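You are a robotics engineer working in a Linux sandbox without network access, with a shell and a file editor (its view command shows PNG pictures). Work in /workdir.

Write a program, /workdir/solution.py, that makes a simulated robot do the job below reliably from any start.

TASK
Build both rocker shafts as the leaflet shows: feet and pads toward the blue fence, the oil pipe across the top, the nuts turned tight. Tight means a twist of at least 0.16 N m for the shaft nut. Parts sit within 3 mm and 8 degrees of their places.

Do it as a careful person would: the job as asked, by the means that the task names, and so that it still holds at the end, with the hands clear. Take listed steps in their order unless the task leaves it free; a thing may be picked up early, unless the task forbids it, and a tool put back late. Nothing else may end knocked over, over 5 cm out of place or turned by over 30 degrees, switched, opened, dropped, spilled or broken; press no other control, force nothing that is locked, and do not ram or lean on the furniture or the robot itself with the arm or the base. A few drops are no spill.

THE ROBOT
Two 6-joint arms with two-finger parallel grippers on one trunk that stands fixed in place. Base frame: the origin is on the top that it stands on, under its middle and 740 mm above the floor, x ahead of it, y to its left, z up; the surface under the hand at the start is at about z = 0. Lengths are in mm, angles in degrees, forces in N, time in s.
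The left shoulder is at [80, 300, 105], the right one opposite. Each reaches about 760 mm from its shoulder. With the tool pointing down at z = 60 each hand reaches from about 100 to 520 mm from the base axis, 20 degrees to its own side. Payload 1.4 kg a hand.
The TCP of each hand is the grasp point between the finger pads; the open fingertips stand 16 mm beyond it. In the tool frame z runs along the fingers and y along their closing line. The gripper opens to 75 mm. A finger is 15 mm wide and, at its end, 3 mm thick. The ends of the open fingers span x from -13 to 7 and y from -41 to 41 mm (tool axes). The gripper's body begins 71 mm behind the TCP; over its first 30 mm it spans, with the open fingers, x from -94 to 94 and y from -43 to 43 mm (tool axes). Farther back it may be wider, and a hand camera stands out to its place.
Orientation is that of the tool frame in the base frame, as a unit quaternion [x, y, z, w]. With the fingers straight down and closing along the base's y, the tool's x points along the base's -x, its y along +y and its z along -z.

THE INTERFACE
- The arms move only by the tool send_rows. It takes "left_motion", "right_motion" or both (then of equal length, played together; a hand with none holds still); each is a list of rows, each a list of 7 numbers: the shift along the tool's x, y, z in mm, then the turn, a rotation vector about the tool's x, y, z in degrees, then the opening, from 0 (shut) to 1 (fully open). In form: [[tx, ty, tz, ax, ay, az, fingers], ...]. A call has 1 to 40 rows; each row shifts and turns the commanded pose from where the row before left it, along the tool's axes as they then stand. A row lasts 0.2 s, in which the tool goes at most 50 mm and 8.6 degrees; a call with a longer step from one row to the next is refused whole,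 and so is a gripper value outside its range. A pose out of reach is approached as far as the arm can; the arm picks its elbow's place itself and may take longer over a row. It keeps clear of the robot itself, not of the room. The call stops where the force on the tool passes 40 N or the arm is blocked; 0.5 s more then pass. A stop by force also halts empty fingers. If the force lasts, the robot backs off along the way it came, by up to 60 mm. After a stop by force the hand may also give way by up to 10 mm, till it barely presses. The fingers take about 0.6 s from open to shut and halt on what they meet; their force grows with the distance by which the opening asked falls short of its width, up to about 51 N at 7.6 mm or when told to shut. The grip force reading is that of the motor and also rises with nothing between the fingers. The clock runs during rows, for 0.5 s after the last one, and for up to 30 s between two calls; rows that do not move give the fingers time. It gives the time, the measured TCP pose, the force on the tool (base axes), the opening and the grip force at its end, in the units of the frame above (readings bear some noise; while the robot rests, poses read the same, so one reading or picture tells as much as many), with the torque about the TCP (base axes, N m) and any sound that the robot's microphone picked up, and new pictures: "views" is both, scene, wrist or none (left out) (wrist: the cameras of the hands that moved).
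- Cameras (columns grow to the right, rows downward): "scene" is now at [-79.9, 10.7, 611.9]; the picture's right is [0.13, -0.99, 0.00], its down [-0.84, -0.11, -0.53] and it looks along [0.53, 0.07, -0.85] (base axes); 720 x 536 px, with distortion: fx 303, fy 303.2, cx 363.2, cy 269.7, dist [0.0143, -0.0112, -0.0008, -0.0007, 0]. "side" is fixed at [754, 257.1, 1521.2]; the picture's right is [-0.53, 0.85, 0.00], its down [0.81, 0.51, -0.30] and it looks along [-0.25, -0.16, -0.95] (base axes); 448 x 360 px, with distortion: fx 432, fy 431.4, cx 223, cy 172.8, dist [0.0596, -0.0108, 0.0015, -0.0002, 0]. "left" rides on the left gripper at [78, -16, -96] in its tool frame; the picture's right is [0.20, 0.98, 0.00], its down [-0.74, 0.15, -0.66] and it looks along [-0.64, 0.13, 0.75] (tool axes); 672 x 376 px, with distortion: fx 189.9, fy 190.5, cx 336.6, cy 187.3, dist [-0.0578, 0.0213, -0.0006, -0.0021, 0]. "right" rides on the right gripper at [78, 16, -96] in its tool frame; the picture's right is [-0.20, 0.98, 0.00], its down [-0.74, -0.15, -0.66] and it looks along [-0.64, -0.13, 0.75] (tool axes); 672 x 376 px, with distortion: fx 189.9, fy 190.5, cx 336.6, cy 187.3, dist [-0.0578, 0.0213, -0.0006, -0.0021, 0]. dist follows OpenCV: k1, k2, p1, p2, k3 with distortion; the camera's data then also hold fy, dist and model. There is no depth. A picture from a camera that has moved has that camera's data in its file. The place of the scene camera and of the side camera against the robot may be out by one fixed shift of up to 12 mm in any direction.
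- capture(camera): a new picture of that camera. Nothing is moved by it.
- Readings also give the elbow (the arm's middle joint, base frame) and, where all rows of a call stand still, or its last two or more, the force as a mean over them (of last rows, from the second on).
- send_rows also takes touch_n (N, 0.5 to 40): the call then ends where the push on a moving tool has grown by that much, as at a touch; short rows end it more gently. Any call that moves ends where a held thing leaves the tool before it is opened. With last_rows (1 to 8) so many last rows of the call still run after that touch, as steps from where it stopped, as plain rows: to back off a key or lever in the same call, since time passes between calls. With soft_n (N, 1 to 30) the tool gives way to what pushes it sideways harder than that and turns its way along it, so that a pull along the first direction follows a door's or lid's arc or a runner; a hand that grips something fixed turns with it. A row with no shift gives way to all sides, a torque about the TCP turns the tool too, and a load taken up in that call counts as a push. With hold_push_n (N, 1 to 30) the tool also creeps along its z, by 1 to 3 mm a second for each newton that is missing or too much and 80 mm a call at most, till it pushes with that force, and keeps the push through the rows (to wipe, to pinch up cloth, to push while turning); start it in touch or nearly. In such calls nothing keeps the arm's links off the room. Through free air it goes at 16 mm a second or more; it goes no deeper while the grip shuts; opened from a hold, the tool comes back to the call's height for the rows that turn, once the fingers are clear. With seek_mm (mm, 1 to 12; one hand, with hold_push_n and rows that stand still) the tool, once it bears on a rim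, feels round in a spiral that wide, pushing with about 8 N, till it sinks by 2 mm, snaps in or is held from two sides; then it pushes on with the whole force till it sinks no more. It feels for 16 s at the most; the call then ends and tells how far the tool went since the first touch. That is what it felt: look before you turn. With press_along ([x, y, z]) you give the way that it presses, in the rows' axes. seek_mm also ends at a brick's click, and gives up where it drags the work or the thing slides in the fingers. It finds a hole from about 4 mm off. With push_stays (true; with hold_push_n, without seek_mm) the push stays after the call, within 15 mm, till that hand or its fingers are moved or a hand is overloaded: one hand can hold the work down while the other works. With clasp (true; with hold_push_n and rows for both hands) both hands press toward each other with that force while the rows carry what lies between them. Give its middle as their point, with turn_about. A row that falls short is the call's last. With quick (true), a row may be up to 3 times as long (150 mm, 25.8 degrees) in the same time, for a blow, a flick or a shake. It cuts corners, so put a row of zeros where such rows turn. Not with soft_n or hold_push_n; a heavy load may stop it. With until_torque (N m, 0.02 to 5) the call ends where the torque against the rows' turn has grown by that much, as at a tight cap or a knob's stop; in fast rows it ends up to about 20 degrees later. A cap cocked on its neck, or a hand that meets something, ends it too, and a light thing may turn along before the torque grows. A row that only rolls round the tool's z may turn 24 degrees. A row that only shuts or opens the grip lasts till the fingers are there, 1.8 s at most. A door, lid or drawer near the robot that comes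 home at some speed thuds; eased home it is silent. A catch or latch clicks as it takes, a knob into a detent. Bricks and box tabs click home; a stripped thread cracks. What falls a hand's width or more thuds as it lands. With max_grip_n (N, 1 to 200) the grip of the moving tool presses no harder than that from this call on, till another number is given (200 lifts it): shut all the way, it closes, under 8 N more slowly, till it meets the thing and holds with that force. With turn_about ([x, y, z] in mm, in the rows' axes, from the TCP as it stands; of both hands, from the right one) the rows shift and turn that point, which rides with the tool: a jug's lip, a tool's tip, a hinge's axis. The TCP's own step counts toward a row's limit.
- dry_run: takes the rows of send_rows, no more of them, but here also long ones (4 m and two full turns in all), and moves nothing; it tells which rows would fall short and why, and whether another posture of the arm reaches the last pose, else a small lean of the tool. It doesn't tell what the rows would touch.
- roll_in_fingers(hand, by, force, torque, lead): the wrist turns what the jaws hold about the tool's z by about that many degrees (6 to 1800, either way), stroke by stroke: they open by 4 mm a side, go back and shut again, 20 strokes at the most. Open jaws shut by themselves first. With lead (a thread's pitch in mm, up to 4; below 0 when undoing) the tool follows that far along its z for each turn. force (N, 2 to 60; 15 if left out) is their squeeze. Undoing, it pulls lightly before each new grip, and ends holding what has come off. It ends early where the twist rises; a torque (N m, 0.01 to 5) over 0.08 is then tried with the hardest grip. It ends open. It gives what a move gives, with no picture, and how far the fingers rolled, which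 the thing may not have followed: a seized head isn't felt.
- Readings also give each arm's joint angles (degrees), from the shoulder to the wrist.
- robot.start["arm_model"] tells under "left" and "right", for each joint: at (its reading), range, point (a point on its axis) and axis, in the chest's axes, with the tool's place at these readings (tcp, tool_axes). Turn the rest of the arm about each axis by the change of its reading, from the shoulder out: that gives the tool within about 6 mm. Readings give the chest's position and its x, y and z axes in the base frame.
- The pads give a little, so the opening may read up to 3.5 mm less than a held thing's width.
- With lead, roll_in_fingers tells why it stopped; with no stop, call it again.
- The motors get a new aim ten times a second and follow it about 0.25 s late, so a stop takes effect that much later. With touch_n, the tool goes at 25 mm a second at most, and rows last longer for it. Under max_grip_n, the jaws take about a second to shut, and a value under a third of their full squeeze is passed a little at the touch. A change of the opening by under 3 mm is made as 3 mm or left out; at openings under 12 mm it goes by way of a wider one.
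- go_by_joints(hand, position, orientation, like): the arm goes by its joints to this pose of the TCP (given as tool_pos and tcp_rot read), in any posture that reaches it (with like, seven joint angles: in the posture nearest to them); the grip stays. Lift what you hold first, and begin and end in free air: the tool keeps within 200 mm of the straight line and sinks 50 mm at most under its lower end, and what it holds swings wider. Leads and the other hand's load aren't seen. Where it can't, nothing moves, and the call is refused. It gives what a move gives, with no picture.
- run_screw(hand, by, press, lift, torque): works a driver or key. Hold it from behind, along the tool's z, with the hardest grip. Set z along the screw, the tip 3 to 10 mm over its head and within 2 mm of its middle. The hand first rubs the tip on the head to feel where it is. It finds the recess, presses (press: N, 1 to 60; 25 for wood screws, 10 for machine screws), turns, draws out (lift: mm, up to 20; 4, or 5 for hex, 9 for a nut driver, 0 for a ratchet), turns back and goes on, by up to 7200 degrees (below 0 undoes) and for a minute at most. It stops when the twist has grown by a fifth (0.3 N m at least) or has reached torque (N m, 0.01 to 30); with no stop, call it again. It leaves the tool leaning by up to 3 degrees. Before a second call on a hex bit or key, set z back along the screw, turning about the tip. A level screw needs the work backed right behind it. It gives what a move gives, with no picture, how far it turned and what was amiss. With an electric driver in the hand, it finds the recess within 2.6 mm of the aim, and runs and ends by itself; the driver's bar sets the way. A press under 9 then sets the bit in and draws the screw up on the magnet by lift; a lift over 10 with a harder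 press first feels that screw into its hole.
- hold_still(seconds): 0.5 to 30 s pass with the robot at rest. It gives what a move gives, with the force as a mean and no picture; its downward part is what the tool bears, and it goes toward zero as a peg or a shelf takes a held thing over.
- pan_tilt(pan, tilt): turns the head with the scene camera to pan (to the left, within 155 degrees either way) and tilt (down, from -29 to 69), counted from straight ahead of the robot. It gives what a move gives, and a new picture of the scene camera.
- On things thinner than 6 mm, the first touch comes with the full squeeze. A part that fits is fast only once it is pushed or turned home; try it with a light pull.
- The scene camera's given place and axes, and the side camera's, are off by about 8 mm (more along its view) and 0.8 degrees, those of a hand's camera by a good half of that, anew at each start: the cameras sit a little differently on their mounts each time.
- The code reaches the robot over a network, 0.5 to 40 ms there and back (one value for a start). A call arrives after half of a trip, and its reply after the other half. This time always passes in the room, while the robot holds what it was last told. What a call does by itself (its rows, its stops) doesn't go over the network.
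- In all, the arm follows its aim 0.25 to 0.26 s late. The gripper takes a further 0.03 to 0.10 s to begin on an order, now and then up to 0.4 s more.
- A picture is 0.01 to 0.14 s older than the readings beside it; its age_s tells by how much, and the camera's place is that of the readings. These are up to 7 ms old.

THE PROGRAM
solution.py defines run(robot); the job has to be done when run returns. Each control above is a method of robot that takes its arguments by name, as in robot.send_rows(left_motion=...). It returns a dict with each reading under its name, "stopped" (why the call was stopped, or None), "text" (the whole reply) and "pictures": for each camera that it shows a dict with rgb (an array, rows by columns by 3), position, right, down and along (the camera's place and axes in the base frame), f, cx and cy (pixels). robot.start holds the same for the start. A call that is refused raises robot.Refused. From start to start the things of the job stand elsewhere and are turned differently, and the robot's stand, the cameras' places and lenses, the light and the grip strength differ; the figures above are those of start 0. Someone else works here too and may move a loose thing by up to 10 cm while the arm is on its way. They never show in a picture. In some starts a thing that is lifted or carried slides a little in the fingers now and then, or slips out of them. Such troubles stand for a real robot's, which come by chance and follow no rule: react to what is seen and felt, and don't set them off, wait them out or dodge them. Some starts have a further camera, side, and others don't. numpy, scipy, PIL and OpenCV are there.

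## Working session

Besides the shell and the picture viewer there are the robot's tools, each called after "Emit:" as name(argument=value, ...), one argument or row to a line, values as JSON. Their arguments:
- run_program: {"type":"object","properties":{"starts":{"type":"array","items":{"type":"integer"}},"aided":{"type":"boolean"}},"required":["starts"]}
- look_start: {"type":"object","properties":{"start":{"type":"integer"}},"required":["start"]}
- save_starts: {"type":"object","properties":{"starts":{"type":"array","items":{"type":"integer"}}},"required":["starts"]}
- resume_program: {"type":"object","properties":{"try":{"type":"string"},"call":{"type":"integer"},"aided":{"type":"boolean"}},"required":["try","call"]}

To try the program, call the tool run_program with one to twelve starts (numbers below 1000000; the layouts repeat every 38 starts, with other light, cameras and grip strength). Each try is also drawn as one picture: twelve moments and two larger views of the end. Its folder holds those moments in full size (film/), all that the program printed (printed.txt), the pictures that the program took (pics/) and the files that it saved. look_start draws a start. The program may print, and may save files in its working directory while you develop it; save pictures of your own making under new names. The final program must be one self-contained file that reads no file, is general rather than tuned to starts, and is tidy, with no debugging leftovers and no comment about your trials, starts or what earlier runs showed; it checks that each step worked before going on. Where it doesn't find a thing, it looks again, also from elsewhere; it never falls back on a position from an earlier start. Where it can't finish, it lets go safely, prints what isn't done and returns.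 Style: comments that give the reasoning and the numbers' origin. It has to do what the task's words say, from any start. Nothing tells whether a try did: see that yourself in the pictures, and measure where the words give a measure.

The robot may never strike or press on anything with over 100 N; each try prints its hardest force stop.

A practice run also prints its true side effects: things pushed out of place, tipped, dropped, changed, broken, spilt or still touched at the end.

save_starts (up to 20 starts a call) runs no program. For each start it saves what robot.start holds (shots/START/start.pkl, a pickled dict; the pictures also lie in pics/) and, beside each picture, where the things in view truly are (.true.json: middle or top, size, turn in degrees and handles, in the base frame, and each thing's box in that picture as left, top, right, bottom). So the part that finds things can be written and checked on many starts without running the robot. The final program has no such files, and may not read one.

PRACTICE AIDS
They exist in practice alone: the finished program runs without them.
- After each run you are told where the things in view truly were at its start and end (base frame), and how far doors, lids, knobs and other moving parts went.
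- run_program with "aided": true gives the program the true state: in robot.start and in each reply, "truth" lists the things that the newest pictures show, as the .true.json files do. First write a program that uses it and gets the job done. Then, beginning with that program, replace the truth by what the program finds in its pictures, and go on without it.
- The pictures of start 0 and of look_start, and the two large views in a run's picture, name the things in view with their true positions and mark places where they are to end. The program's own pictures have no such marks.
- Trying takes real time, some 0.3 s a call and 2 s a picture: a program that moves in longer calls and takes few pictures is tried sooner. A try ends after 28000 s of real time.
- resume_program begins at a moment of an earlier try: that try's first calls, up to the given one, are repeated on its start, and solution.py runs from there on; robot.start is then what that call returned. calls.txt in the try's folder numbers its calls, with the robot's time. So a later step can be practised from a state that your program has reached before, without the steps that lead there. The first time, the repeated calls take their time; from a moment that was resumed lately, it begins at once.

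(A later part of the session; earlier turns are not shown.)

```bash
cd /workdir/src; cat c_parts.py d_vision.py
```

```text
# ----------------------------------------------------------------------------
# The parts, measured from hand camera pictures. A part's origin is the middle of its bore's lower
# end (the pipe's: midway between its eyes), and in its place it has the fixture's axes.
# ----------------------------------------------------------------------------
PITCHES = (*range(5, 50, 5), 48)    # beyond that the camera would touch the bench


class Hold:
    """A way to hold a part; tool is the tool's pose in the part's frame."""

    def __init__(self, x, y, toe, heading, off, pitch, width):
        heading = heading + off
        self.pitch, self.width, self.toe, self.middle = pitch, width, toe, np.array([x, y, toe + 6, 1])
        self.awkward = 0.1 * abs(off)
        rot = attitude(heading, pitch)
        # The fingers' lowest corner lies so far behind (x, y) that the pads are centred on it.
        corner = np.array([x, y, toe]) - (8 - 0.22 * pitch) * turn(2, heading)[:, 0]
        self.tool = pose(rot, corner - rot @ (FINGER_FACE, 0, FINGER_Z[0]))

    def rolled(self, angle, z):
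        """The same hold on a round bar that runs along x at the height z, turned about it."""
        hold, swing = copy(self), pose(at=(0, 0, z)) @ pose(turn(0, angle)) @ pose(at=(0, 0, -z))
        hold.tool, hold.middle = swing @ self.tool, swing @ self.middle
        hold.pitch, hold.awkward = 180 - lean_of(hold.tool), 0.15 * abs(angle)
        return hold

    def at(self, frames):
        """The tool's poses for a part that lies at frames; the fingertips stay over the bench."""
        tools = frames @ self.tool
        tools[..., 2, 3] += np.maximum(0, -self.toe - frames[..., 2, 3])
        return tools


class Kind:
    """period: the turn after which it looks the same (0 for round parts).

    discs (x, y, radius, top) cover it from above. A grip is (x, y, heading, play, width): the
    fingers close across the heading, which may be off by play before they touch the part elsewhere.
    toe is the fingertips' height over the part's underside. pinches (x, y, z, heading, roll, width)
    are all the lines along which fingers could close on it, if only to shift it on the bench.
    downs are its directions that may point down after a fall, unless it looks upright again.
    """

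    def __init__(self, name, height, period, toe, discs, grips, pinches, downs):
        self.name, self.height, self.period = name, height, period
        self.middle = max(height / 2, toe + 5)
        self.turns = np.arange(0, 360, period or 15)
        self.holds = [Hold(x, y, toe, heading, off, pitch, width) for x, y, heading, play, width in grips
                      for off in np.unique(np.linspace(-play, play, 5)) for pitch in PITCHES]
        self.discs, self.pinches, self.shape = np.array(discs, float), np.array(pinches, float), Shape()
        self.bores, self.face = [], np.zeros((0, 3))    # face: points on its top, to read its colour at
        self.balls = np.array([(x + u, y + v, z, size) for x, y, radius, top in self.discs
                               for size in [min(4, top / 2)] for z in {size, top - size}
                               for u, v in circle(0, 0, radius - size, 8 if radius > 9 else 1 + 3 * (radius > 5))])
        self.centre = (self.balls[:, :3].min(0) + self.balls[:, :3].max(0)) / 2
        self.radius = (norm(self.balls[:, :3] - self.centre, axis=1) + self.balls[:, 3]).max()
        self.rests = []         # its poses with the centre over the origin
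        for down in [(0, 0, -1), *downs]:
            rest = pose(Rotation.align_vectors([(0, 0, -1)], [down])[0].as_matrix()) @ pose(at=-self.centre)
            self.rests.append(shifted(rest, (0, 0, -lowest(rest, self.balls))))

    def blocks(self, frame):
        """Posts that cover it, however it lies."""
        x, y, radius, top = self.discs.T
        cos, sin = abs(frame[2, 2]), norm(frame[2, :2])
        return [post(u, v, r + sin * h, w + cos * h + sin * r)
                for (u, v, w), r, h in zip(place(frame, np.c_[x, y, top / 2]), radius, top / 2)]

    def gaps(self, balls):
        """How far balls of its own frame keep from it; below 0 inside."""
        x, y, radius, top = self.discs.T
        side = np.hypot(balls[..., :1] - x, balls[..., 1:2] - y) - radius
        return corner_gap(side, np.abs(balls[..., 2:3] - top / 2) - top / 2).min(-1) - balls[..., 3]

    def ring(self, x, outer, bore, low, high, arcs=((0, 360),)):
        for start, end in arcs:
            self.shape.arc(x, 0, high, outer, (end - start) // 15, start, end)
            self.shape.arc(x, 0, low, outer, (end - start) // 24, start, end)
        for z in (low, high):
            self.shape.arc(x, 0, z, bore, 16)
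        self.shape.rod((x, 0, low), (x, 0, high), outer + 0.25, int((high - low) / 4) + 1)
        self.shape.prism(circle(x, 0, outer, 24), low, high)
        self.bores.append((x, bore))
        self.face = np.vstack([self.face, np.c_[circle(x, 0, 0.4 * bore + 0.6 * outer), np.full(16, high)]])

    def wall(self, a, b, low, high, count):
        self.shape.line((*a, high), (*b, high), count)
        self.shape.line((*a, low), (*b, low), (count + 1) // 2)


def make_round(name, outer, height, toe):
    kind = Kind(name, height, 0, toe, [(0, 0, outer, height)], [(0, 0, 0, 0, 2 * outer)],
                [(0, 0, height / 2, 0, 0, 2 * outer)], [(0, 1, 0)])
    kind.ring(0, outer - 0.15, 10.3, 0.3, height - 0.3)
    return kind


def make_pedestal():
    kind = Kind("pedestal", 22, 360, 5,
                [(0, 0, 17, 22), (-9, 20, 9, 22), (9, 20, 9, 22), (0, 20, 9, 22),
                 (-19, 25.4, 4, 22), (19, 25.4, 4, 22)],
                [(0, 0, 90, 10, 34), (0, 0, 270, 12, 34), (0, 6, 0, 0, 46.4), (0, 6, 180, 0, 46.4)],
                [(0, 0, 11, 90, 0, 34), (0, 6, 11, 0, 0, 46.4)], [(0, 1, 0), (1, -0.25, 0)])
    kind.ring(0, 16.75, 10.45, 0.2, 21.9, ((135, 405),))
    kind.shape.prism([(-22.9, 21.7), (22.9, 21.7), (22.9, 29.4), (-22.9, 29.4)], 0, 21.9)
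    kind.shape.prism([(-12.9, 12), (12.9, 12), (17.1, 21.7), (-17.1, 21.7)], 0, 21.9)
    kind.wall((-22.9, 29.4), (22.9, 29.4), 0, 21.9, 12)
    for s in (-1, 1):
        outline = [(s * 12.9, 12), (s * 17.1, 21.7), (s * 22.9, 21.7), (s * 22.9, 29.4)]
        for a, b in zip(outline, outline[1:]):
            kind.wall(a, b, 0, 21.9, 2)
        for corner in outline[2:]:
            kind.shape.line((*corner, 0), (*corner, 21.9), 3)
    return kind


def make_rocker(name, length):
    pad = 8 - length
    kind = Kind(name, 16, 360, 3.5,
                [(0, 0, 17, 16), (-22, 0, 9.5, 15), (-34, 0, 8, 15), (pad, 5.5, 9.5, 15), (22, 0, 9, 15),
                 (36, 0, 8, 16), (36, -12, 7, 15), (36, 15, 5, 13)],
                [(0, 0, 0, 25, 34), (0, 0, 180, 25, 34)],
                [(0, 0, 8, heading, 0, 34) for heading in (-20, 0, 20)]
                + [(-34, 0, 8, 0, 0, 15), (pad, 5.5, 8, 0, 0, 17.5), (22, 0, 8, 0, 0, 17),
                   (-22, 0, 8, 0, 90, 13), (0, 0, 8, 0, 90, 16)], [(0, 0, 1), (0, 1, 0), (-0.1, -1, 0)])
    kind.ring(0, 16.7, 10.3, 0.3, 15.7, ((42, 138), (222, 318)))
    shape = kind.shape
    shape.prism([(-length, -3.6), (-12, -10.5), (-12, 10.5), (-length, 3.6)], 1.5, 14.2)
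    shape.prism([(12, -10.7), (29, -6.8), (29, 6.8), (12, 10.7)], 1.5, 14.2)
    shape.prism(circle(pad, 6.2, 7.9), 1.5, 14.2)
    shape.prism([(29, -7), (43, -7), (43, 7), (29, 7)], 1.5, 14.2)
    kind.face = np.array([(x, y, 14.2) for x in np.linspace(pad, 26, 12) for y in (-2, 2) if abs(x) > 17])
    kind.wall((-length, -3.6), (-13, -10.4), 1.5, 14.2, 12)
    kind.wall((-13, 10.4), (pad + 9, 6.2), 1.5, 14.2, 8)
    kind.wall((-length, -3.6), (-length, 6.2), 1.5, 14.2, 2)
    for z in (1.5, 14.2):
        shape.arc(pad, 6.2, z, 7.9, 8, 0, 180)
    shape.line((-length, -3.6, 1.5), (-length, -3.6, 14.2), 3)
    for s in (-1, 1):
        kind.wall((13, s * 10.5), (26, s * 7.4), 1.5, 14.2, 4)
    shape.rod((36, -5, 8), (36, 6, 8), 6.8, 3)      # the adjuster's boss, and its screw
    shape.rod((36, 8, 8), (36, 17, 8), 3.9, 3)
    for y in (-18, 20.3):
        shape.line((34, y, 8), (38, y, 8), 2)
    return kind


def make_pipe():
    kind = Kind("pipe", 8, 180, 10,
                [(s * x, 0, r, top) for s in (-1, 1) for x, r, top in (
                    (65, 14, 8), (47, 5, 8), (38, 5, 9), (29, 5, 17), (20, 5, 24), (12, 5, 24), (4, 5, 24))],
                [(0, 0, 0, 0, 8)],
                [(x, 0, z, 0, roll, 8) for x, z in ((0, 19.5), (42, 4)) for roll in range(0, 180, 20)]
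                + [(65, 0, 4, heading, 0, 27.5) for heading in (-40, -20, 0, 20, 40)], [(0, 0.81, 0.59)])
    # Straight ahead of an arm, the wrist can only bring the pipe to the studs leaning toward the fence.
    kind.holds += [hold.rolled(angle, 19.5) for hold in kind.holds[1:7] for angle in (-30, -15, 15, 30)]
    kind.shape.rod((-19, 0, 19.5), (19, 0, 19.5), 4, 10)
    for s in (-1, 1):
        kind.ring(s * 65, 13.6, 6.65, 0.3, 7.7)
        kind.shape.prism([(s * 44 + u, v) for u, v in ((-9, -3), (9, -3), (9, 3), (-9, 3))], 1, 6)
        kind.shape.rod((s * 50, 0, 4), (s * 37, 0, 4), 4, 3)
        kind.shape.rod((s * 33, 0, 6.2), (s * 23, 0, 17.3), 4, 3)
    return kind


def make_nut():
    kind = Kind("nut", 15, 60, 4, [(0, 0, 11.5, 15)], [(0, 0, 0, 0, 19)], [(0, 0, 8, 0, 0, 19), (0, 0, 8, 30, 0, 22)],
                [(0, 1, 0.12), (0, 0, 1)])
    corners = circle(0, 0, 10.9, 6)
    kind.shape.prism(corners, 0, 15)
    kind.bores, kind.face = [(0, 5.55)], np.c_[circle(0, 0, 7.8), np.full(16, 15)]
    for z in (0, 15):
        kind.shape.arc(0, 0, z, 5.55, 12)
    kind.shape.arc(0, 0, 0.6, 11.2, 14)             # the flange
    for a, b in zip(corners, np.roll(corners, 1, 0)):
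        kind.shape.line((*a, 15), (*b, 15), 4)
        kind.shape.line((*a, 2), (*a, 15), 2)
    return kind


PEDESTAL, PIPE, NUT = make_pedestal(), make_pipe(), make_nut()
INLET, EXHAUST = make_rocker("inlet rocker", 59.6), make_rocker("exhaust rocker", 51.6)
WASHER, SLEEVE = make_round("washer", 16, 4, -4), make_round("sleeve", 14, 24, 6)
KINDS = (PEDESTAL, INLET, EXHAUST, WASHER, SLEEVE, PIPE, NUT)
RACK_Z = 12.0       # the washers lie on the ridges of a rack


# ----------------------------------------------------------------------------
# Pictures, and the fitting of shapes to their edges.
# ----------------------------------------------------------------------------
class View:
    """A picture. frame is the camera's pose as read; mask marks where the robot is in the way."""

    def __init__(self, picture):
        self.rgb = np.ascontiguousarray(picture["rgb"])
        self.focal = np.array([picture["f"], picture.get("fy", picture["f"])], float)
        self.centre = np.array([picture["cx"], picture["cy"]]) - 0.5   # from the first pixel's middle
        self.dist = np.array(picture.get("dist", np.zeros(5)), float)
        u, _, v = np.linalg.svd(np.array([picture[k] for k in ("right", "down", "along")]).T)
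        self.frame = pose(u @ v, picture["position"])
        self.mask = np.ones(self.rgb.shape[:2], np.uint8)
        self.mask[2:-2, 2:-2] = 0
        # Logarithms make edges independent of the light's strength and colour. The channels are
        # brightness, red against green and blue against green; 25 damps the grain in the dark.
        log = np.log(cv2.GaussianBlur(self.rgb.astype(np.float32), (0, 0), 0.6) + 25)
        self.tones = np.dstack([log.mean(2), 2 * (log[..., 0] - log[..., 1]),
                                1.5 * (log[..., 2] - log[..., 1])])
        self.slants = {}

    def pixels(self, points):
        """Where points of the camera's frame are in the picture."""
        depth = np.maximum(points[..., 2], 1e-3)
        x, y = points[..., 0] / depth, points[..., 1] / depth
        r = np.minimum(x * x + y * y, 6.0)
        k1, k2, p1, p2, k3 = self.dist
        gain = 1 + r * (k1 + r * (k2 + r * k3))
        bent = np.stack([x * gain + 2 * p1 * x * y + p2 * (r + 2 * x * x),
                         y * gain + p1 * (r + 2 * y * y) + 2 * p2 * x * y], -1)
        return np.clip(bent * self.focal + self.centre, -9000, 9000)

    def project(self, points):
        return self.pixels(place(inv(self.frame), points.reshape(-1, 3))).reshape(
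            points.shape[:-1] + (2,))

    def on_level(self, pixels, z):
        """Where the rays through these pixels meet the height z."""
        matrix = np.array([[self.focal[0], 0, self.centre[0]],
                           [0, self.focal[1], self.centre[1]], [0, 0, 1]])
        plane = cv2.undistortPoints(np.array(pixels, float).reshape(-1, 1, 2), matrix, self.dist)
        rays = np.c_[plane.reshape(-1, 2), np.ones(len(plane))] @ self.frame[:3, :3].T
        eye = self.frame[:3, 3]
        return eye + rays * (z - eye[2]) / np.minimum(rays[:, 2:], -1e-3)

    def shows(self, pixels):
        return sample(self.mask, pixels, cv2.INTER_NEAREST, 1) == 0

    def cover(self, points):
        """Mask the convex hull of points of the camera's frame."""
        points = points[points[:, 2] > 0.3 * norm(points, axis=1)]
        if len(points) > 2:
            hull = cv2.convexHull(np.round(self.pixels(points)).astype(np.int32))
            cv2.fillConvexPoly(self.mask, hull, 1)

    def cover_blocks(self, blocks):
        """Mask things that stand on the bench."""
        for x, y, cos, sin, half_x, half_y, radius, top in blocks:
            rim = circle(0, 0, radius + 1.5, 12)
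            rim = (rim + np.sign(rim + 1e-6) * (half_x, half_y)) @ [[cos, sin], [-sin, cos]] + (x, y)
            self.cover(place(inv(self.frame), np.vstack(
                [np.c_[rim, np.full(12, z)] for z in np.linspace(0, top, 2 + int(top / 40))])))

    def without(self, blocks):
        """A copy in which these things are masked."""
        view = copy(self)
        view.mask = self.mask.copy()
        view.cover_blocks(blocks)
        return view

    def cover_balls(self, balls):
        corners = np.array(list(product((-0.7, 0.7), repeat=3)))
        for ball in balls:
            self.cover(place(inv(self.frame), ball[:3] + ball[3] * np.vstack([corners, np.eye(3), -np.eye(3)])))

    def cover_gripper(self, mount, gap):
        to_camera = inv(mount)
        for side in (-1, 1):
            outer, inner = finger_outline(side, gap)
            y = side * gap / 2
            rim = np.vstack([[(6, y + side * 28, -75), (6, y + side * 28, -52)], outer[::-1],
                             [(FINGER_FACE, y, 16)], inner, [(-90, y, -68), (0, y, -75)]])
            rim = np.round(self.pixels(place(to_camera, rim))).astype(np.int32)
            cv2.fillPoly(self.mask, [rim], 1)
            cv2.polylines(self.mask, [rim], True, 1, 3)
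        self.cover(place(to_camera, np.array(list(product(
            np.linspace(-94, 8, 8), np.linspace(-68, 68, 9), (-64, -95, -125))))))

    def slant(self, blur):
        """The edges' direction as a doubled angle, of length near 1 on any clear edge."""
        if blur not in self.slants:
            gx = cv2.Sobel(self.tones, -1, 1, 0, scale=1 / 8)
            gy = cv2.Sobel(self.tones, -1, 0, 1, scale=1 / 8)
            xx, yy, xy = (gx * gx).sum(2), (gy * gy).sum(2), (gx * gy).sum(2)
            field = np.dstack([xx - yy, 2 * xy]) / (xx + yy + 0.03 ** 2)[..., None]
            self.slants[blur] = cv2.GaussianBlur(field, (0, 0), blur)
        return self.slants[blur]

    def steps(self, pixels, normals, reach):
        """The three strongest edges along each normal: their offsets (px) and strengths."""
        s = np.arange(-reach - 1, reach + 1.01, 0.5)
        line = pixels[:, None] + s[:, None] * normals[:, None]
        beside = (normals[:, ::-1] * [-1, 1])[:, None]
        profile = sum(sample(self.tones, line + k * beside) for k in (-1, 0, 1)) / 3
        rise = norm(profile[:, 2:] - profile[:, :-2], axis=2)
        a, b, c = rise[:, :-2], rise[:, 1:-1], rise[:, 2:]
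        peaks = np.where((b > a) & (b >= c), b, 0)
        offsets = s[2:-2] + 0.5 * np.clip(0.5 * (a - c) / np.minimum(a - 2 * b + c, -1e-6), -0.5, 0.5)
        best = np.argsort(-peaks, 1)[:, :3]
        return np.take_along_axis(offsets, best, 1), np.take_along_axis(peaks, best, 1)


def sample(image, pixels, how=cv2.INTER_LINEAR, outside=0):
    """The image's values at pixels[..., 2]."""
    points = np.asarray(pixels, np.float32).reshape(-1, 2)
    rows = np.zeros((len(points) // 1024 + 1, 1024, 2), np.float32)   # remap wants a 2-D block
    rows.reshape(-1, 2)[:len(points)] = points
    values = cv2.remap(image, rows, None, how, borderValue=outside)
    return values.reshape((-1,) + image.shape[2:])[:len(points)].reshape(
        np.shape(pixels)[:-1] + image.shape[2:])


class Fit:
    """Fits a shape's pose in the camera's frame, frame_of(x), to the edges of a view.

    x has the prior mean 0 and the given covariance. blockers are (shape, pose) pairs, in the
    shape's own frame, that may hide its edges.
    """

    def __init__(self, view, shape, frame_of, covariance, blockers=()):
        self.view, self.shape, self.frame_of, self.blockers = view, shape, frame_of, blockers
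        self.prior = np.diag(np.square(covariance)) if np.ndim(covariance) == 1 else covariance
        self.x = np.zeros(len(self.prior))
        self.support, self.count, self.information = 0.0, 0, 0 * self.prior
        self.matches = (np.zeros((0, 2)), np.zeros(0))

    def visible(self, x):
        """The edge points in sight, their pixels and their normals in the picture."""
        frame = self.frame_of(x)
        eye = inv(frame)[:3, 3]
        points, tangents = self.shape.edges(eye)
        seen = place(frame, points)
        pixels = self.view.pixels(seen)
        keep = (seen[:, 2] > 15) & self.view.shows(pixels)
        points, tangents, pixels = points[keep], tangents[keep], pixels[keep]
        keep = ~self.shape.hides(eye, points) & in_sight(eye, points, self.blockers, -0.7)
        run = self.view.pixels(place(frame, points + 0.1 * tangents)) - pixels
        run /= norm(run, axis=1)[:, None] + 1e-12
        return points[keep], pixels[keep], (run[:, ::-1] * [-1, 1])[keep]

    def search(self, rounds=((4, 3000, 1.2), (2.5, 1500, 0.5), (1.5, 1000, 0.2))):
        """Try poses drawn from the prior on blurred edges, ever closer round the best."""
        draw = np.random.default_rng(0)
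        root = np.linalg.cholesky(self.prior)
        for blur, count, spread in rounds:
            points, _, normals = self.visible(self.x)
            if len(points) < 8:
                break
            points, normals = points[::len(points) // 150 + 1], normals[::len(points) // 150 + 1]
            doubled = np.c_[normals[:, 0] ** 2 - normals[:, 1] ** 2, 2 * normals.prod(1)]
            tries = self.x + spread * draw.normal(size=(count, len(self.x))) @ root.T
            tries[0] = self.x
            pixels = self.view.pixels(place(self.frame_of(tries), points))
            score = (sample(self.view.slant(blur), pixels) * doubled).sum(2).mean(1)
            self.x = tries[score.argmax()]
        return self

    def refine(self, widths=(3, 2.2, 1.6, 1.2, 0.9, 0.7, 0.6, 0.6)):
        """Gauss-Newton steps; each point is drawn to the edges within a shrinking width (px)."""
        pull = inv(self.prior)
        for width in widths:
            points, pixels, normals = self.visible(self.x)
            self.count = len(points)
            if self.count < 8:
                self.support = 0.0
                break
            offsets, strengths = self.view.steps(pixels, normals, np.ceil(2.5 * width + 1))
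            shares = np.minimum(strengths, 0.3) ** 2 * np.exp(-0.5 * (offsets / (1.5 * width)) ** 2)
            total = shares.sum(1)
            miss = (shares * offsets).sum(1) / (total + 1e-9)
            trust = total / (total + 0.008)
            moved = self.view.pixels(place(self.frame_of(self.x + 0.01 * np.eye(len(self.x))), points))
            slope = ((moved - pixels) * normals).sum(2).T / 0.01
            # Neighbouring points err alike, so each counts as if it were twice as far off.
            weights = trust / (2 * width) ** 2
            self.information = slope.T @ (slope * weights[:, None])
            self.x = self.x + np.linalg.solve(self.information + pull,
                                              slope.T @ (weights * miss) - pull @ self.x)
            self.support, self.matches = trust.mean(), (pixels, trust)
        return self

    def evidence(self):
        """About how many pixels of edge the pose explains, less those that it wrongly expects."""
        pixels, trust = self.matches
        crowd = np.exp(-0.5 * (norm(pixels[:, None] - pixels, axis=2) / 1.2) ** 2).sum(1)
        return ((trust - 0.4) / crowd).sum()

    def covariance(self):
        return inv(self.information + inv(self.prior))


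def nominal_mount(hand):
    """The hand camera's pose in the tool frame, as the readings have it."""
    s = -SIDE[hand]
    u, _, v = np.linalg.svd([[-0.2026 * s, -0.7388, -0.6427], [0.9793, -0.1527 * s, -0.133 * s],
                             [0, -0.6563, 0.7545]])
    return pose(u @ v, (78, 16.3 * s, -96.9))


def fit_mount(view, hand, gap):
    """Where the camera truly sits on the hand, from the outline of the open fingers."""
    nominal = nominal_mount(hand)
    fit = Fit(view, finger_shape(gap), lambda x: inv(nominal @ nudge(x)),
              [2.8, 2.8, 6, 0.25, 0.25, 0.25]).search().refine()
    return nominal @ nudge(fit.x), fit.support


def colour_classes(view):
    """Masks of the bench's green, the fence's blue and what is dark."""
    bright, red, blue = np.moveaxis(cv2.GaussianBlur(view.tones, (0, 0), 1.0), -1, 0)
    greenish = (red < -0.2) & (blue < 0.05)
    level = [np.median(c[greenish]) if greenish.any() else 0 for c in (bright, red, blue)]
    is_blue = (blue - level[2] > 0.25) & (red - level[1] < 0.1)
    is_green = (np.abs(red - level[1]) < 0.2) & (np.abs(blue - level[2]) < 0.15)
    is_dark = (bright < level[0] - 0.35) & (red - level[1] > 0.2)
    return is_green, is_blue, is_dark


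def find_fixture(view):
    """From a head camera picture: how well the fixture's edges are met, its pose, and the camera's error."""
    green, blue, dark = colour_classes(view)
    count, labels, stats, middles = cv2.connectedComponentsWithStats(blue.astype(np.uint8))
    # Probes: blue on the fence's face, dark on the plate before it, green round the plate.
    probes = [(blue, [(x, 31, z) for x in (-125, -110, -30, -10, 10, 30, 95, 111)
                      for z in (40, 70, 100, 125, 141)]),
              (dark, [(x, y, 10) for x in (-128, -105, -25, 0, 25, 105) for y in (-38, -15, 15)]),
              (green, [(x, -55, 0) for x in range(-130, 131, 26)]
               + [(x, y, 0) for x in (-148, 138) for y in (-40, -15, 10)]
               + [(x, 36, 165) for x in range(-120, 111, 30)])]
    best = (0.0, None)
    for k in np.argsort(-stats[1:, cv2.CC_STAT_AREA])[:4] + 1:
        near = view.on_level([middles[k]], 80)[0]
        if stats[k, cv2.CC_STAT_AREA] < 150 or norm(near[:2]) > 1000:
            continue
        x, y, yaw = [g.ravel() for g in np.meshgrid(
            np.arange(-100, 101, 8.0), np.arange(-100, 101, 8.0), np.arange(-180, 1, 5.0))]
        frames = flat(near[0] + x, near[1] + y, 0, yaw)
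        score = sum(sample(cv2.GaussianBlur(mask.astype(np.float32), (0, 0), 1.5),
                           view.project(place(frames, np.array(points, float)))).mean(1)
                    for mask, points in probes)
        if score.max() > best[0]:
            best = (score.max(), frames[score.argmax()])
    if best[0] < 1.5:
        return 0.0, None, None
    # Free: the fixture's x, y and yaw, and the camera's own error (8 mm, 0.8 degrees).
    fit = Fit(view, fixture_shape(), lambda x: inv(view.frame @ nudge(x[..., 3:])) @ best[1]
              @ flat(x[..., 0], x[..., 1], 0, x[..., 2]), [10, 10, 4, 5, 5, 9, 0.5, 0.5, 0.5])
    fit.search(((2, 3000, 0.7), (1.2, 2000, 0.3))).refine((1.5, 1.2, 1, 0.8, 0.7, 0.6, 0.6))
    return fit.support, best[1] @ flat(*fit.x[:2], 0, fit.x[2]), nudge(fit.x[3:])
```

```bash
cd /workdir/src; cat e_room.py f_arm.py
```

```text
# ----------------------------------------------------------------------------
# The room: what the arms must keep clear of, and ways through it.
# ----------------------------------------------------------------------------
def block(frame, x0, x1, y0, y1, top, radius=0.0):
    """Something that stands on the bench: a rectangle of the frame, widened by radius."""
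    x, y, _ = place(frame, np.array([[(x0 + x1) / 2, (y0 + y1) / 2, 0]]))[0]
    yaw = np.radians(yaw_of(frame))
    return (x, y, np.cos(yaw), np.sin(yaw), (x1 - x0) / 2, (y1 - y0) / 2, radius, top)


def post(x, y, radius, top):
    return (x, y, 1.0, 0.0, 0.0, 0.0, radius, top)


def corner_gap(a, b):
    """The signed distance from a corner, for points that lie a and b outside its two faces."""
    return np.hypot(np.maximum(a, 0), np.maximum(b, 0)) + np.minimum(np.maximum(a, b), 0)


def block_gaps(blocks, balls):
    """The distance from the nearest block for each of balls[..., (x, y, z, radius)]."""
    x, y, z, size = (np.ascontiguousarray(balls[..., k], np.float32) for k in range(4))
    gaps = np.full(x.shape, 99.0, np.float32)
    if not x.size:
        return gaps
    low, high, lowest = [(v - size).min() for v in (x, y)], [(v + size).max() for v in (x, y)], (z - size).min()
    for bx, by, cos, sin, half_x, half_y, radius, top in np.array(blocks, np.float32):
        reach = half_x + half_y + radius + 40
        if lowest > top + 40 or not (low[0] - reach < bx < high[0] + reach
                                     and low[1] - reach < by < high[1] + reach):
            continue
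        u = np.abs((x - bx) * cos + (y - by) * sin) - half_x
        v = np.abs((y - by) * cos - (x - bx) * sin) - half_y
        gaps = np.minimum(gaps, corner_gap(corner_gap(u, v) - radius, z - top) - size)
    return gaps


def shut_fingers():
    """Both fingers as small balls (x, y, z, radius) along their edges, in the tool frame."""
    balls = []
    for z in (14.5, 8, 1, -7, -16, -25, -34, -43, -52, -61, -70):
        thick = np.interp(-z, [*-FINGER_Z, 52], [*FINGER_THICK, 28]) - 1.5
        back = np.interp(-z, [*-FINGER_Z, 70], [*FINGER_BACK, -90]) + 1.5
        face = FINGER_FACE - 1
        section = [(face, thick), (back, 1.5 + 0.05 * (16 - z))]
        if z < 5:
            section += [(face, 1.5), ((face + back) / 2, 0.5 * thick + 2)]
        if z < -20:
            section += [(face, thick / 2), (0.75 * face + 0.25 * back, 0.75 * thick + 1),
                        (0.25 * face + 0.75 * back, 0.25 * thick + 3)]
        balls += [(x, side * y, z, 1.5) for x, y in section for side in (-1, 1)]
    return np.array(balls)


FINGERS = shut_fingers()


def finger_balls(gap, balls=FINGERS):
    """Balls of the shut fingers at this opening, or at each of these openings."""
    return balls + np.sign(balls[:, 1:2]) * np.multiply.outer(gap, [[0, 0.5, 0, 0]])


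def body_balls(hand):
    """The gripper's body (x from -94 to 8, y within 43, from z = -71 back), camera and wrist."""
    camera = nominal_mount(hand)[:3, 3]
    balls = [(x, y, -84, 14) for x in (-80, -61, -43, -24, -6) for y in (-30, -10, 10, 30)]
    balls += [(-44.5, 0, z, r) for z, r in ((-122, 48), (-150, 38), (-175, 38))]
    balls += [(*camera, 21)] + [(x, camera[1] * x / 78, -108, 13) for x in (18, 38, 58)]
    return np.array(balls, float)


def carried(frames, balls):
    """Balls of a frame (or of a stack of frames) in the frame above it."""
    at = place(frames, balls[..., :3])
    return np.concatenate([at, np.broadcast_to(balls[..., 3:], at.shape[:-1] + (1,))], -1)


def arm_balls(chain, q):
    """The gripper's body, then the links, in the arm's own frame."""
    shoulder, elbow, wrist, pivot, tool, _ = chain.links(q)
    # The motor of the wrist's yaw stands out along that joint's axis.
    motor = pivot + 80 / WRIST * np.cross(pivot - wrist, turn(2, q[:, 0])[..., 1])
    crank = elbow - 60 * (turn(2, q[:, 0]) @ turn(1, q[:, 1] + q[:, 2]))[..., 0]    # where the forearm begins
    arm = [np.c_[a + t * (b - a), np.full(len(a), r)] for a, b, r, shares in (
        (shoulder, elbow, 45, (0.25, 0.5, 0.75, 1)), (crank, wrist, 42, (0, 0.25, 0.5, 0.75, 1)),
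        (wrist, pivot, 38, (0.5, 1)), (pivot, motor, 36, (0.6, 1))) for t in shares]
    return np.concatenate([carried(tool, body_balls(chain.hand)), np.stack(arm, 1)], 1)


def segment_gaps(a, b, balls):
    """The distances of balls[n, m] from the segments a[n] to b[n]."""
    along, offset = (b - a)[:, None], balls[..., :3] - a[:, None]
    share = np.clip((offset * along).sum(-1) / (along ** 2).sum(-1), 0, 1)
    return norm(offset - share[..., None] * along, axis=-1) - balls[..., 3]


PARKING = {hand: np.array([100.0 * side, -10, 100, 85, 0, 0]) for hand, side in SIDE.items()}   # turned aside
MAST = [post(0, 0, 35, 700), post(0, 0, 50, 75)]
TRUNK = MAST + [post(*base[:2], 48, 140) for base in BASE.values()]
# The robot won't let a hand come as near to the arms' bases as it could; these bounds are dry_run's.
KEEP_OUT = [b for base in BASE.values()
            for b in (post(*base[:2], 60, 140), block(pose(at=base), -20, 20, -83, 83, 66, 28))]


class Room:
    """Blocks on the bench. big(balls) tells the distance from the large things round it, and
    setbacks are the (hand, pose) pairs from which something has gone wrong."""

    def __init__(self, blocks, big=None, setbacks=()):
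        self.blocks, self.big, self.setbacks = list(blocks), big, setbacks

    def dislike(self, chain, tools):
        """What is taken off the mark of poses within about 30 mm and 20 degrees of a setback."""
        offs = [six(inv(tool) @ tools) / (30, 30, 30, 20, 20, 20)
                for hand, tool in self.setbacks if hand == chain.hand]
        return sum(8 * np.exp(-(off ** 2).sum(-1)) for off in offs)

    def gaps(self, balls, bench=True):
        gaps = block_gaps(self.blocks, balls)
        if self.big is not None:
            gaps = np.minimum(gaps, self.big(balls))
        return np.minimum(gaps, balls[..., 2] - balls[..., 3]) if bench else gaps

    def bulk(self, chain, q):
        """How far the gripper's body and the arm keep from the room and from the robot."""
        shoulder, elbow, *_, base = chain.links(q)
        every = arm_balls(chain, q)
        body = every[:, :len(body_balls(chain.hand))]
        other = OTHER[chain.hand]
        own = np.minimum(block_gaps(KEEP_OUT, body), segment_gaps(shoulder, elbow, body) - 50)
        return np.minimum(own.min(1), np.min([
            self.gaps(carried(base, every)), block_gaps(MAST + [post(*BASE[other][:2], 56, 140)], every),
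            segment_gaps(*links(other, PARKING[other][None])[:2], every) - 50], (0, 2)))

    def tips(self, chain, tool, balls, bench=True):
        """How far the fingers, or what they hold, keep from the room and from the robot."""
        balls = carried(tool, balls)
        own = carried(inv(chain.links(np.zeros(6))[-1]), balls)
        return np.minimum(self.gaps(balls, bench), block_gaps(MAST + KEEP_OUT, own)).min(-1)

    def clearance(self, chain, q, balls):
        return np.minimum(self.bulk(chain, q), self.tips(chain, chain.tool(q), balls))


def joint_line(a, b, step):
    steps = int(norm((b - a) * JOINT_TRAVEL) / step) + 1
    return a + (b - a) * np.arange(steps + 1)[:, None] / steps


def find_way(room, chain, start, goal, balls, margin=22.0):
    """Joint postures from start to goal with clear straight joint moves between them, or None.

    Near an end that is itself closer than the margin, the way need only open out from it.
    """
    ends = np.array([start, goal])
    end_gaps = room.clearance(chain, ends, balls)

    def clear(a, b):
        line = joint_line(a, b, 12)
        apart = norm((line[:, None] - ends) * JOINT_TRAVEL, axis=2)
        need = np.minimum((end_gaps - 1 + 0.12 * np.maximum(apart - 15, 0)).min(1), margin)
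        return leeway(line).min() > min(0, leeway(ends).min() - 1) and all(
            (room.clearance(chain, line[part], balls) >= need[part]).all()
            for part in (slice(1, None, 4), slice(None)))

    if clear(start, goal):
        return [start, goal]
    # Stops on the way: the ends raised and drawn in, and postures scattered round the direct line.
    draw = np.random.default_rng(0)
    stops = [q + (0, -back, back - lift - fold, fold, 0, 0) for q in (start, (start + goal) / 2, goal)
             for back in (0, 12, 28) for lift in (0, 10, 22, 38) for fold in (0, -15)]
    stops += [np.r_[q[0], bent, q[4:]] for q in np.linspace(start, goal, 6)
              for bent in ((-12, 85, 75), (5, 60, 70), (20, 45, 55))]
    stops += list(start + draw.random((160, 1)) * (goal - start) + (0, -12, -5, -5, 0, 0)
                  + draw.normal(size=(160, 6)) * (22, 20, 20, 18, 15, 25))
    stops = np.clip(stops, JOINT_LOW + (3, 45, 28, 3, 3, 3), JOINT_HIGH - 3)
    stops = stops[(room.clearance(chain, stops, balls) > margin + 4) & (leeway(stops) > 2)]
    nodes = np.vstack([ends, stops])
    lengths = norm((nodes[:, None] - nodes) * JOINT_TRAVEL, axis=2)
    lengths = 20 + lengths + lengths ** 2 / 300     # short legs are the likelier to be clear
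    checked = set()
    for _ in range(1500):   # the shortest way so far is checked, and blocked legs are struck out
        total, before = dijkstra(lengths, indices=0, return_predecessors=True)
        if not np.isfinite(total[1]):
            break
        way = [1]
        while way[-1]:
            way.append(before[way[-1]])
        blocked = [leg for leg in zip(way, way[1:]) if leg not in checked and not clear(*nodes[list(leg)])]
        checked.update(zip(way, way[1:]))
        for leg in blocked:
            lengths[leg] = lengths[leg[::-1]] = np.inf
        if not blocked:
            stops, way = list(nodes[way]), [start]
            while len(stops) > 1:   # stops that aren't needed are left out
                k = next((k for k in range(len(stops) - 2) if clear(way[-1], stops[k])), len(stops) - 2)
                way.append(stops[k])
                stops = stops[:k + 1]
            return way
    return None


def fixture_blocks(fixture):
    """The plate and its bolts, the fence with the ribs behind it (as steps), the shafts' blocks."""
    x0, x1, y0, y1, _, top = FENCE
    return ([block(fixture, *PLATE[:4], PLATE[5]), block(fixture, x0, x1, y0, y1, top)]
            + [block(fixture, x, x, y, y, 22, 8.5) for x in BOLT_X for y in BOLT_Y]
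            + [block(fixture, x0, x1, y0, y, z) for y, z in ((46, 125), (57, 92), (68, 58))]
            + [block(fixture, x + BLOCK[0], x + BLOCK[1], *BLOCK[2:4], SEAT_Z) for x in SHAFT_X])


def shaft_blocks(fixture, x):
    return [block(fixture, x, x, 0, 0, SHOULDER_Z, SHAFT_RADIUS),
            block(fixture, x, x, 0, 0, STUD_TOP, STUD_RADIUS + 1)]


# ----------------------------------------------------------------------------
# One arm: moves that allow for its joints' friction, and pictures that correct its readings.
# ----------------------------------------------------------------------------
class Trouble(Exception):
    """A step didn't work out; the caller looks again and tries anew."""


FULL_GAP = 75.0
BACKLASH = np.array([0.2, 0.04, 0.03, 0.04, 0.05, 0.03])    # degrees each way, seen in pictures


class Arm:
    def __init__(self, robot, hand):
        self.robot, self.hand, self.chain = robot, hand, Chain(hand)
        self.sample_view = View(robot.start["pictures"][hand])
        self.mount, _ = fit_mount(self.sample_view, hand, robot.start[hand + "_finger_gap"])
        self.sample_view.cover_gripper(self.mount, FULL_GAP)
        self.opening = FULL_GAP
        self.arrival = None     # the pose in free air from which the present close work began
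        self.bound_for = None   # the posture for which it last set out
        self.trail = []         # and the way that it took
        self.play, self.motors = np.zeros(6), None
        self.read(robot.start)
        self.command = None     # the commanded joints; unknown at first and after a stop

    def read(self, reply):
        rot = Rotation.from_quat(reply[self.hand + "_tcp_rot"]).as_matrix()
        motors = inverse(self.hand, pose(rot, reply[self.hand + "_tool_pos"]))
        if self.motors is not None:
            self.play = np.clip(self.play + motors - self.motors, -BACKLASH, BACKLASH)
            self.chain.moved(norm((motors - self.motors) * JOINT_TRAVEL))
        self.motors, self.q = motors, motors - self.play
        self.gap = reply[self.hand + "_finger_gap"]
        self.force = np.array(reply[self.hand + "_wrist_force"])
        self.torque = np.array(reply[self.hand + "_wrist_torque"])

    @property
    def tool(self):
        return self.chain.tool(self.q)

    def lag(self, q, way):
        """By how much the joints trail their command (degrees) when they have moved this way.

        It is friction, which grows with a joint's load, and a little sag; fitted to many stops.
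        """
        levers = gravity_levers(self.hand, q)
        return (way * ([0.38, 0.45, 0.55, 0.62, 0.5, 0.65] + np.abs(levers) * [0, 0.95, 1.05, 0, 5, 0])
                - levers * [0, 0.35, 0.5, 2, 10, 0])

    def rest_command(self):
        """Rows count from the commanded pose, which can't be read: set it to where the arm is."""
        tool = forward(self.hand, np.clip(self.motors, JOINT_LOW + 1, JOINT_HIGH - 1))
        like = [*self.motors[:2], 0.0, *self.motors[2:]]
        self.command = inverse(self.hand, tool)
        try:
            self.read(self.robot.go_by_joints(
                hand=self.hand, position=tool[:3, 3].tolist(), like=[float(a) for a in like],
                orientation=Rotation.from_matrix(tool[:3, :3]).as_quat().tolist()))
        except self.robot.Refused:
            pass    # the command stays, and after a stop that is close to the arm's pose anyway

    def send(self, commands, **options):
        """One row for each set of commanded joints. Tells whether a stop asked for has ended it."""
        commands = self.split(np.clip(commands, JOINT_LOW + 0.1, JOINT_HIGH - 0.1))
        poses = forward(self.hand, np.vstack([self.command, commands]))
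        rows = np.c_[six(inv(poses[:-1]) @ poses[1:]), np.full(len(commands), self.opening / FULL_GAP)]
        for k in range(0, len(rows), 40):
            reply = self.robot.send_rows(**{self.hand + "_motion": rows[k:k + 40].tolist()}, **options)
            self.read(reply)
            if reply["stopped"]:
                self.rest_command()
                if options.keys() & {"touch_n", "until_torque"}:
                    return True
                raise Trouble("the %s arm was stopped: %s" % (self.hand, reply["stopped"]))
            if "out of reach" in reply["text"]:
                self.rest_command()
                raise Trouble("the %s arm fell short" % self.hand)
        self.command = commands[-1]
        return False

    def follow(self, postures, stride, rest=3, **options):
        """Go through closely spaced postures at stride mm a row, easing in and out, and rest.

        Each joint's command leads by its lag. A joint that goes on the way it came keeps the lag
        that it has, for the first degrees.
        """
        if self.command is None:
            self.rest_command()
        postures = np.vstack([self.q, postures])
        moves = six(inv(forward(self.hand, postures[:-1])) @ forward(self.hand, postures[1:]))
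        # A row may turn 8.6 degrees and go 50 mm, so a degree counts like 6 mm.
        way = np.r_[0, np.cumsum(np.maximum(norm(moves[:, :3], axis=1), 6 * norm(moves[:, 3:], axis=1)))]
        count = int(way[-1] / stride) + 2
        speeds = np.minimum(1, np.minimum(np.arange(count) + 1, count - np.arange(count)) / 2.2)
        marks = np.cumsum(speeds) / speeds.sum() * way[-1]
        stations = np.array([np.interp(marks, way, joint) for joint in postures.T]).T
        lag = self.command - self.motors
        came = np.sign(lag) * (np.abs(lag) > 0.5 * np.abs(self.lag(self.q, np.sign(lag))))
        extra = np.clip(lag - self.lag(self.q, came), -0.5, 0.5)
        at, command, commands = self.q.copy(), self.command.copy(), []
        for station in stations:
            moving = np.abs(station - at) * JOINT_TRAVEL > 0.4
            going = np.sign(station - at)
            extra = extra * np.where(moving, (going == came) * np.exp(-np.abs(station - at) / 12), 1)
            command = np.where(moving, station + going * BACKLASH + self.lag(station, going) + extra, command)
            at = np.where(moving, station, at)
            commands.append(command)
        return self.send(commands + [command] * rest, **options)

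    def split(self, commands):
        """Halve the rows that are too long for the robot."""
        commands = np.vstack([self.command, commands])
        while True:
            poses = forward(self.hand, commands)
            moves = six(inv(poses[:-1]) @ poses[1:])
            long = np.flatnonzero((norm(moves[:, :3], axis=1) > 49) | (norm(moves[:, 3:], axis=1) > 8.5))
            if not len(long):
                return commands[1:]
            commands = np.insert(commands, long + 1, (commands[long] + commands[long + 1]) / 2, 0)

    def travel(self, goal, room, balls=None, stride=40):
        """Go to the posture goal by a clear way."""
        fingers, self.bound_for = finger_balls(self.gap), goal
        every = fingers if balls is None else np.vstack([fingers, balls])
        for margin in (25, 12):
            way = find_way(room, self.chain, self.q, goal, every, margin)
            if way is not None:
                self.trail = way
                return self.go_through(way[1:], stride)
        if goal is not PARKING[self.hand] or not self.trail:
            raise Trouble("no clear way for the %s arm" % self.hand)
        # Boxed in: back the way it came, and anew from there.
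        back, self.trail = self.trail[::-1], []
        self.go_through(back, stride)
        self.travel(goal, room, balls, stride)

    def go_through(self, postures, stride=40):
        self.arrival = None
        self.follow(np.vstack([joint_line(a, b, 8)[1:] for a, b in zip([self.q, *postures], postures)]), stride)
        self.arrival = self.tool

    def back_out(self):
        """Leave close work the way it was begun, upward first."""
        if self.arrival is not None:
            self.glide(shifted(self.tool, (0, 0, max(0, self.arrival[2, 3] - self.tool[2, 3]))), self.arrival)

    def balls(self):
        """The gripper's body and the links, in the base frame."""
        return carried(self.chain.links(self.q)[-1], arm_balls(self.chain, self.q[None])[0])

    def glide(self, *tools, stride=8, **options):
        """Go through these true poses in straight lines."""
        poses = [self.tool]
        for tool in tools:
            poses += list(between(poses[-1], tool, int(norm(six(inv(poses[-1]) @ tool)) / 3) + 1))
        postures = self.chain.solve(np.array(poses[1:]))
        if leeway(postures).min() < min(-1.0, leeway(self.q) - 1):
            raise Trouble("the %s arm can't reach there" % self.hand)
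        return self.follow(postures, stride, **options)

    def settle(self, tool, within=1.5, tries=4):
        """Nudge the joints through their friction till the tool is at this pose. In free air only.

        The shoulder and the elbow stick and slip in jumps of 3 mm or so; what is left after them
        is taken out by the wrist, at the price of a slight tilt.
        """
        for _ in range(tries):
            off = tool[:3, 3] - self.tool[:3, 3]
            if norm(off * (1, 1, 0.6)) < within:
                break
            need = self.chain.solve(tool) - self.q
            need[:3] *= np.abs(need[:3]) > (0.25, 0.35, 0.35)
            slopes = (self.chain.tool(self.q + np.eye(6)) - self.tool)[:, :3, 3].T
            left, wrist = (off - slopes @ need) * (1, 1, 0.3), slopes[:, 3:5] * np.c_[[1, 1, 0.3]]
            need[3:5] += np.linalg.solve(wrist.T @ wrist + np.eye(2), wrist.T @ left)
            way = np.sign(need)
            # A joint that turns back is asked a little too little, so that it doesn't overshoot.
            lead = way * np.maximum((self.command - self.motors) * way, 0.8 * self.lag(self.q, way) * way)
            self.send([np.where(np.abs(need) * JOINT_TRAVEL > 0.35,
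                                self.q + need + way * BACKLASH + lead,
                                self.motors + 0.8 * (self.command - self.motors))] * 3)

    def grip(self, opening, **options):
        if self.command is None:
            self.rest_command()
        self.opening = opening
        self.send(np.array([self.command] * 2), **options)

    def look(self):
        """A picture of the hand camera, placed by what is known of the arm so far."""
        view = View(self.robot.capture(camera=self.hand)["pictures"][self.hand])
        view.cover_gripper(self.mount, self.gap)
        view.frame = self.tool @ self.mount
        return view

    def sight(self, view, shape, frame, free=(1e-3, 1e-3, 1e-3), blockers=(), search=None):
        """Fit a shape that lies at about frame, with this spread of x, y and yaw."""
        tool, prior = self.tool, np.zeros((9, 9))
        prior[:6, :6], prior[6:, 6:] = self.chain.doubt(self.q), np.diag(np.square(free))
        fit = Fit(view, shape, lambda x: inv(tool @ nudge(x[..., :6]) @ self.mount)
                  @ slid(frame, x[..., 6], x[..., 7], x[..., 8]), prior, blockers)
        if search:
            fit.search(search)
        return fit.refine()

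    def learn(self, fit):
        """Correct the arm by a fit from sight; gives the shape's pose."""
        self.chain.learn(self.q, fit.x[:6], fit.covariance()[:6, :6])
        fit.view.frame = self.tool @ self.mount
        return fit.view.frame @ fit.frame_of(fit.x)
```

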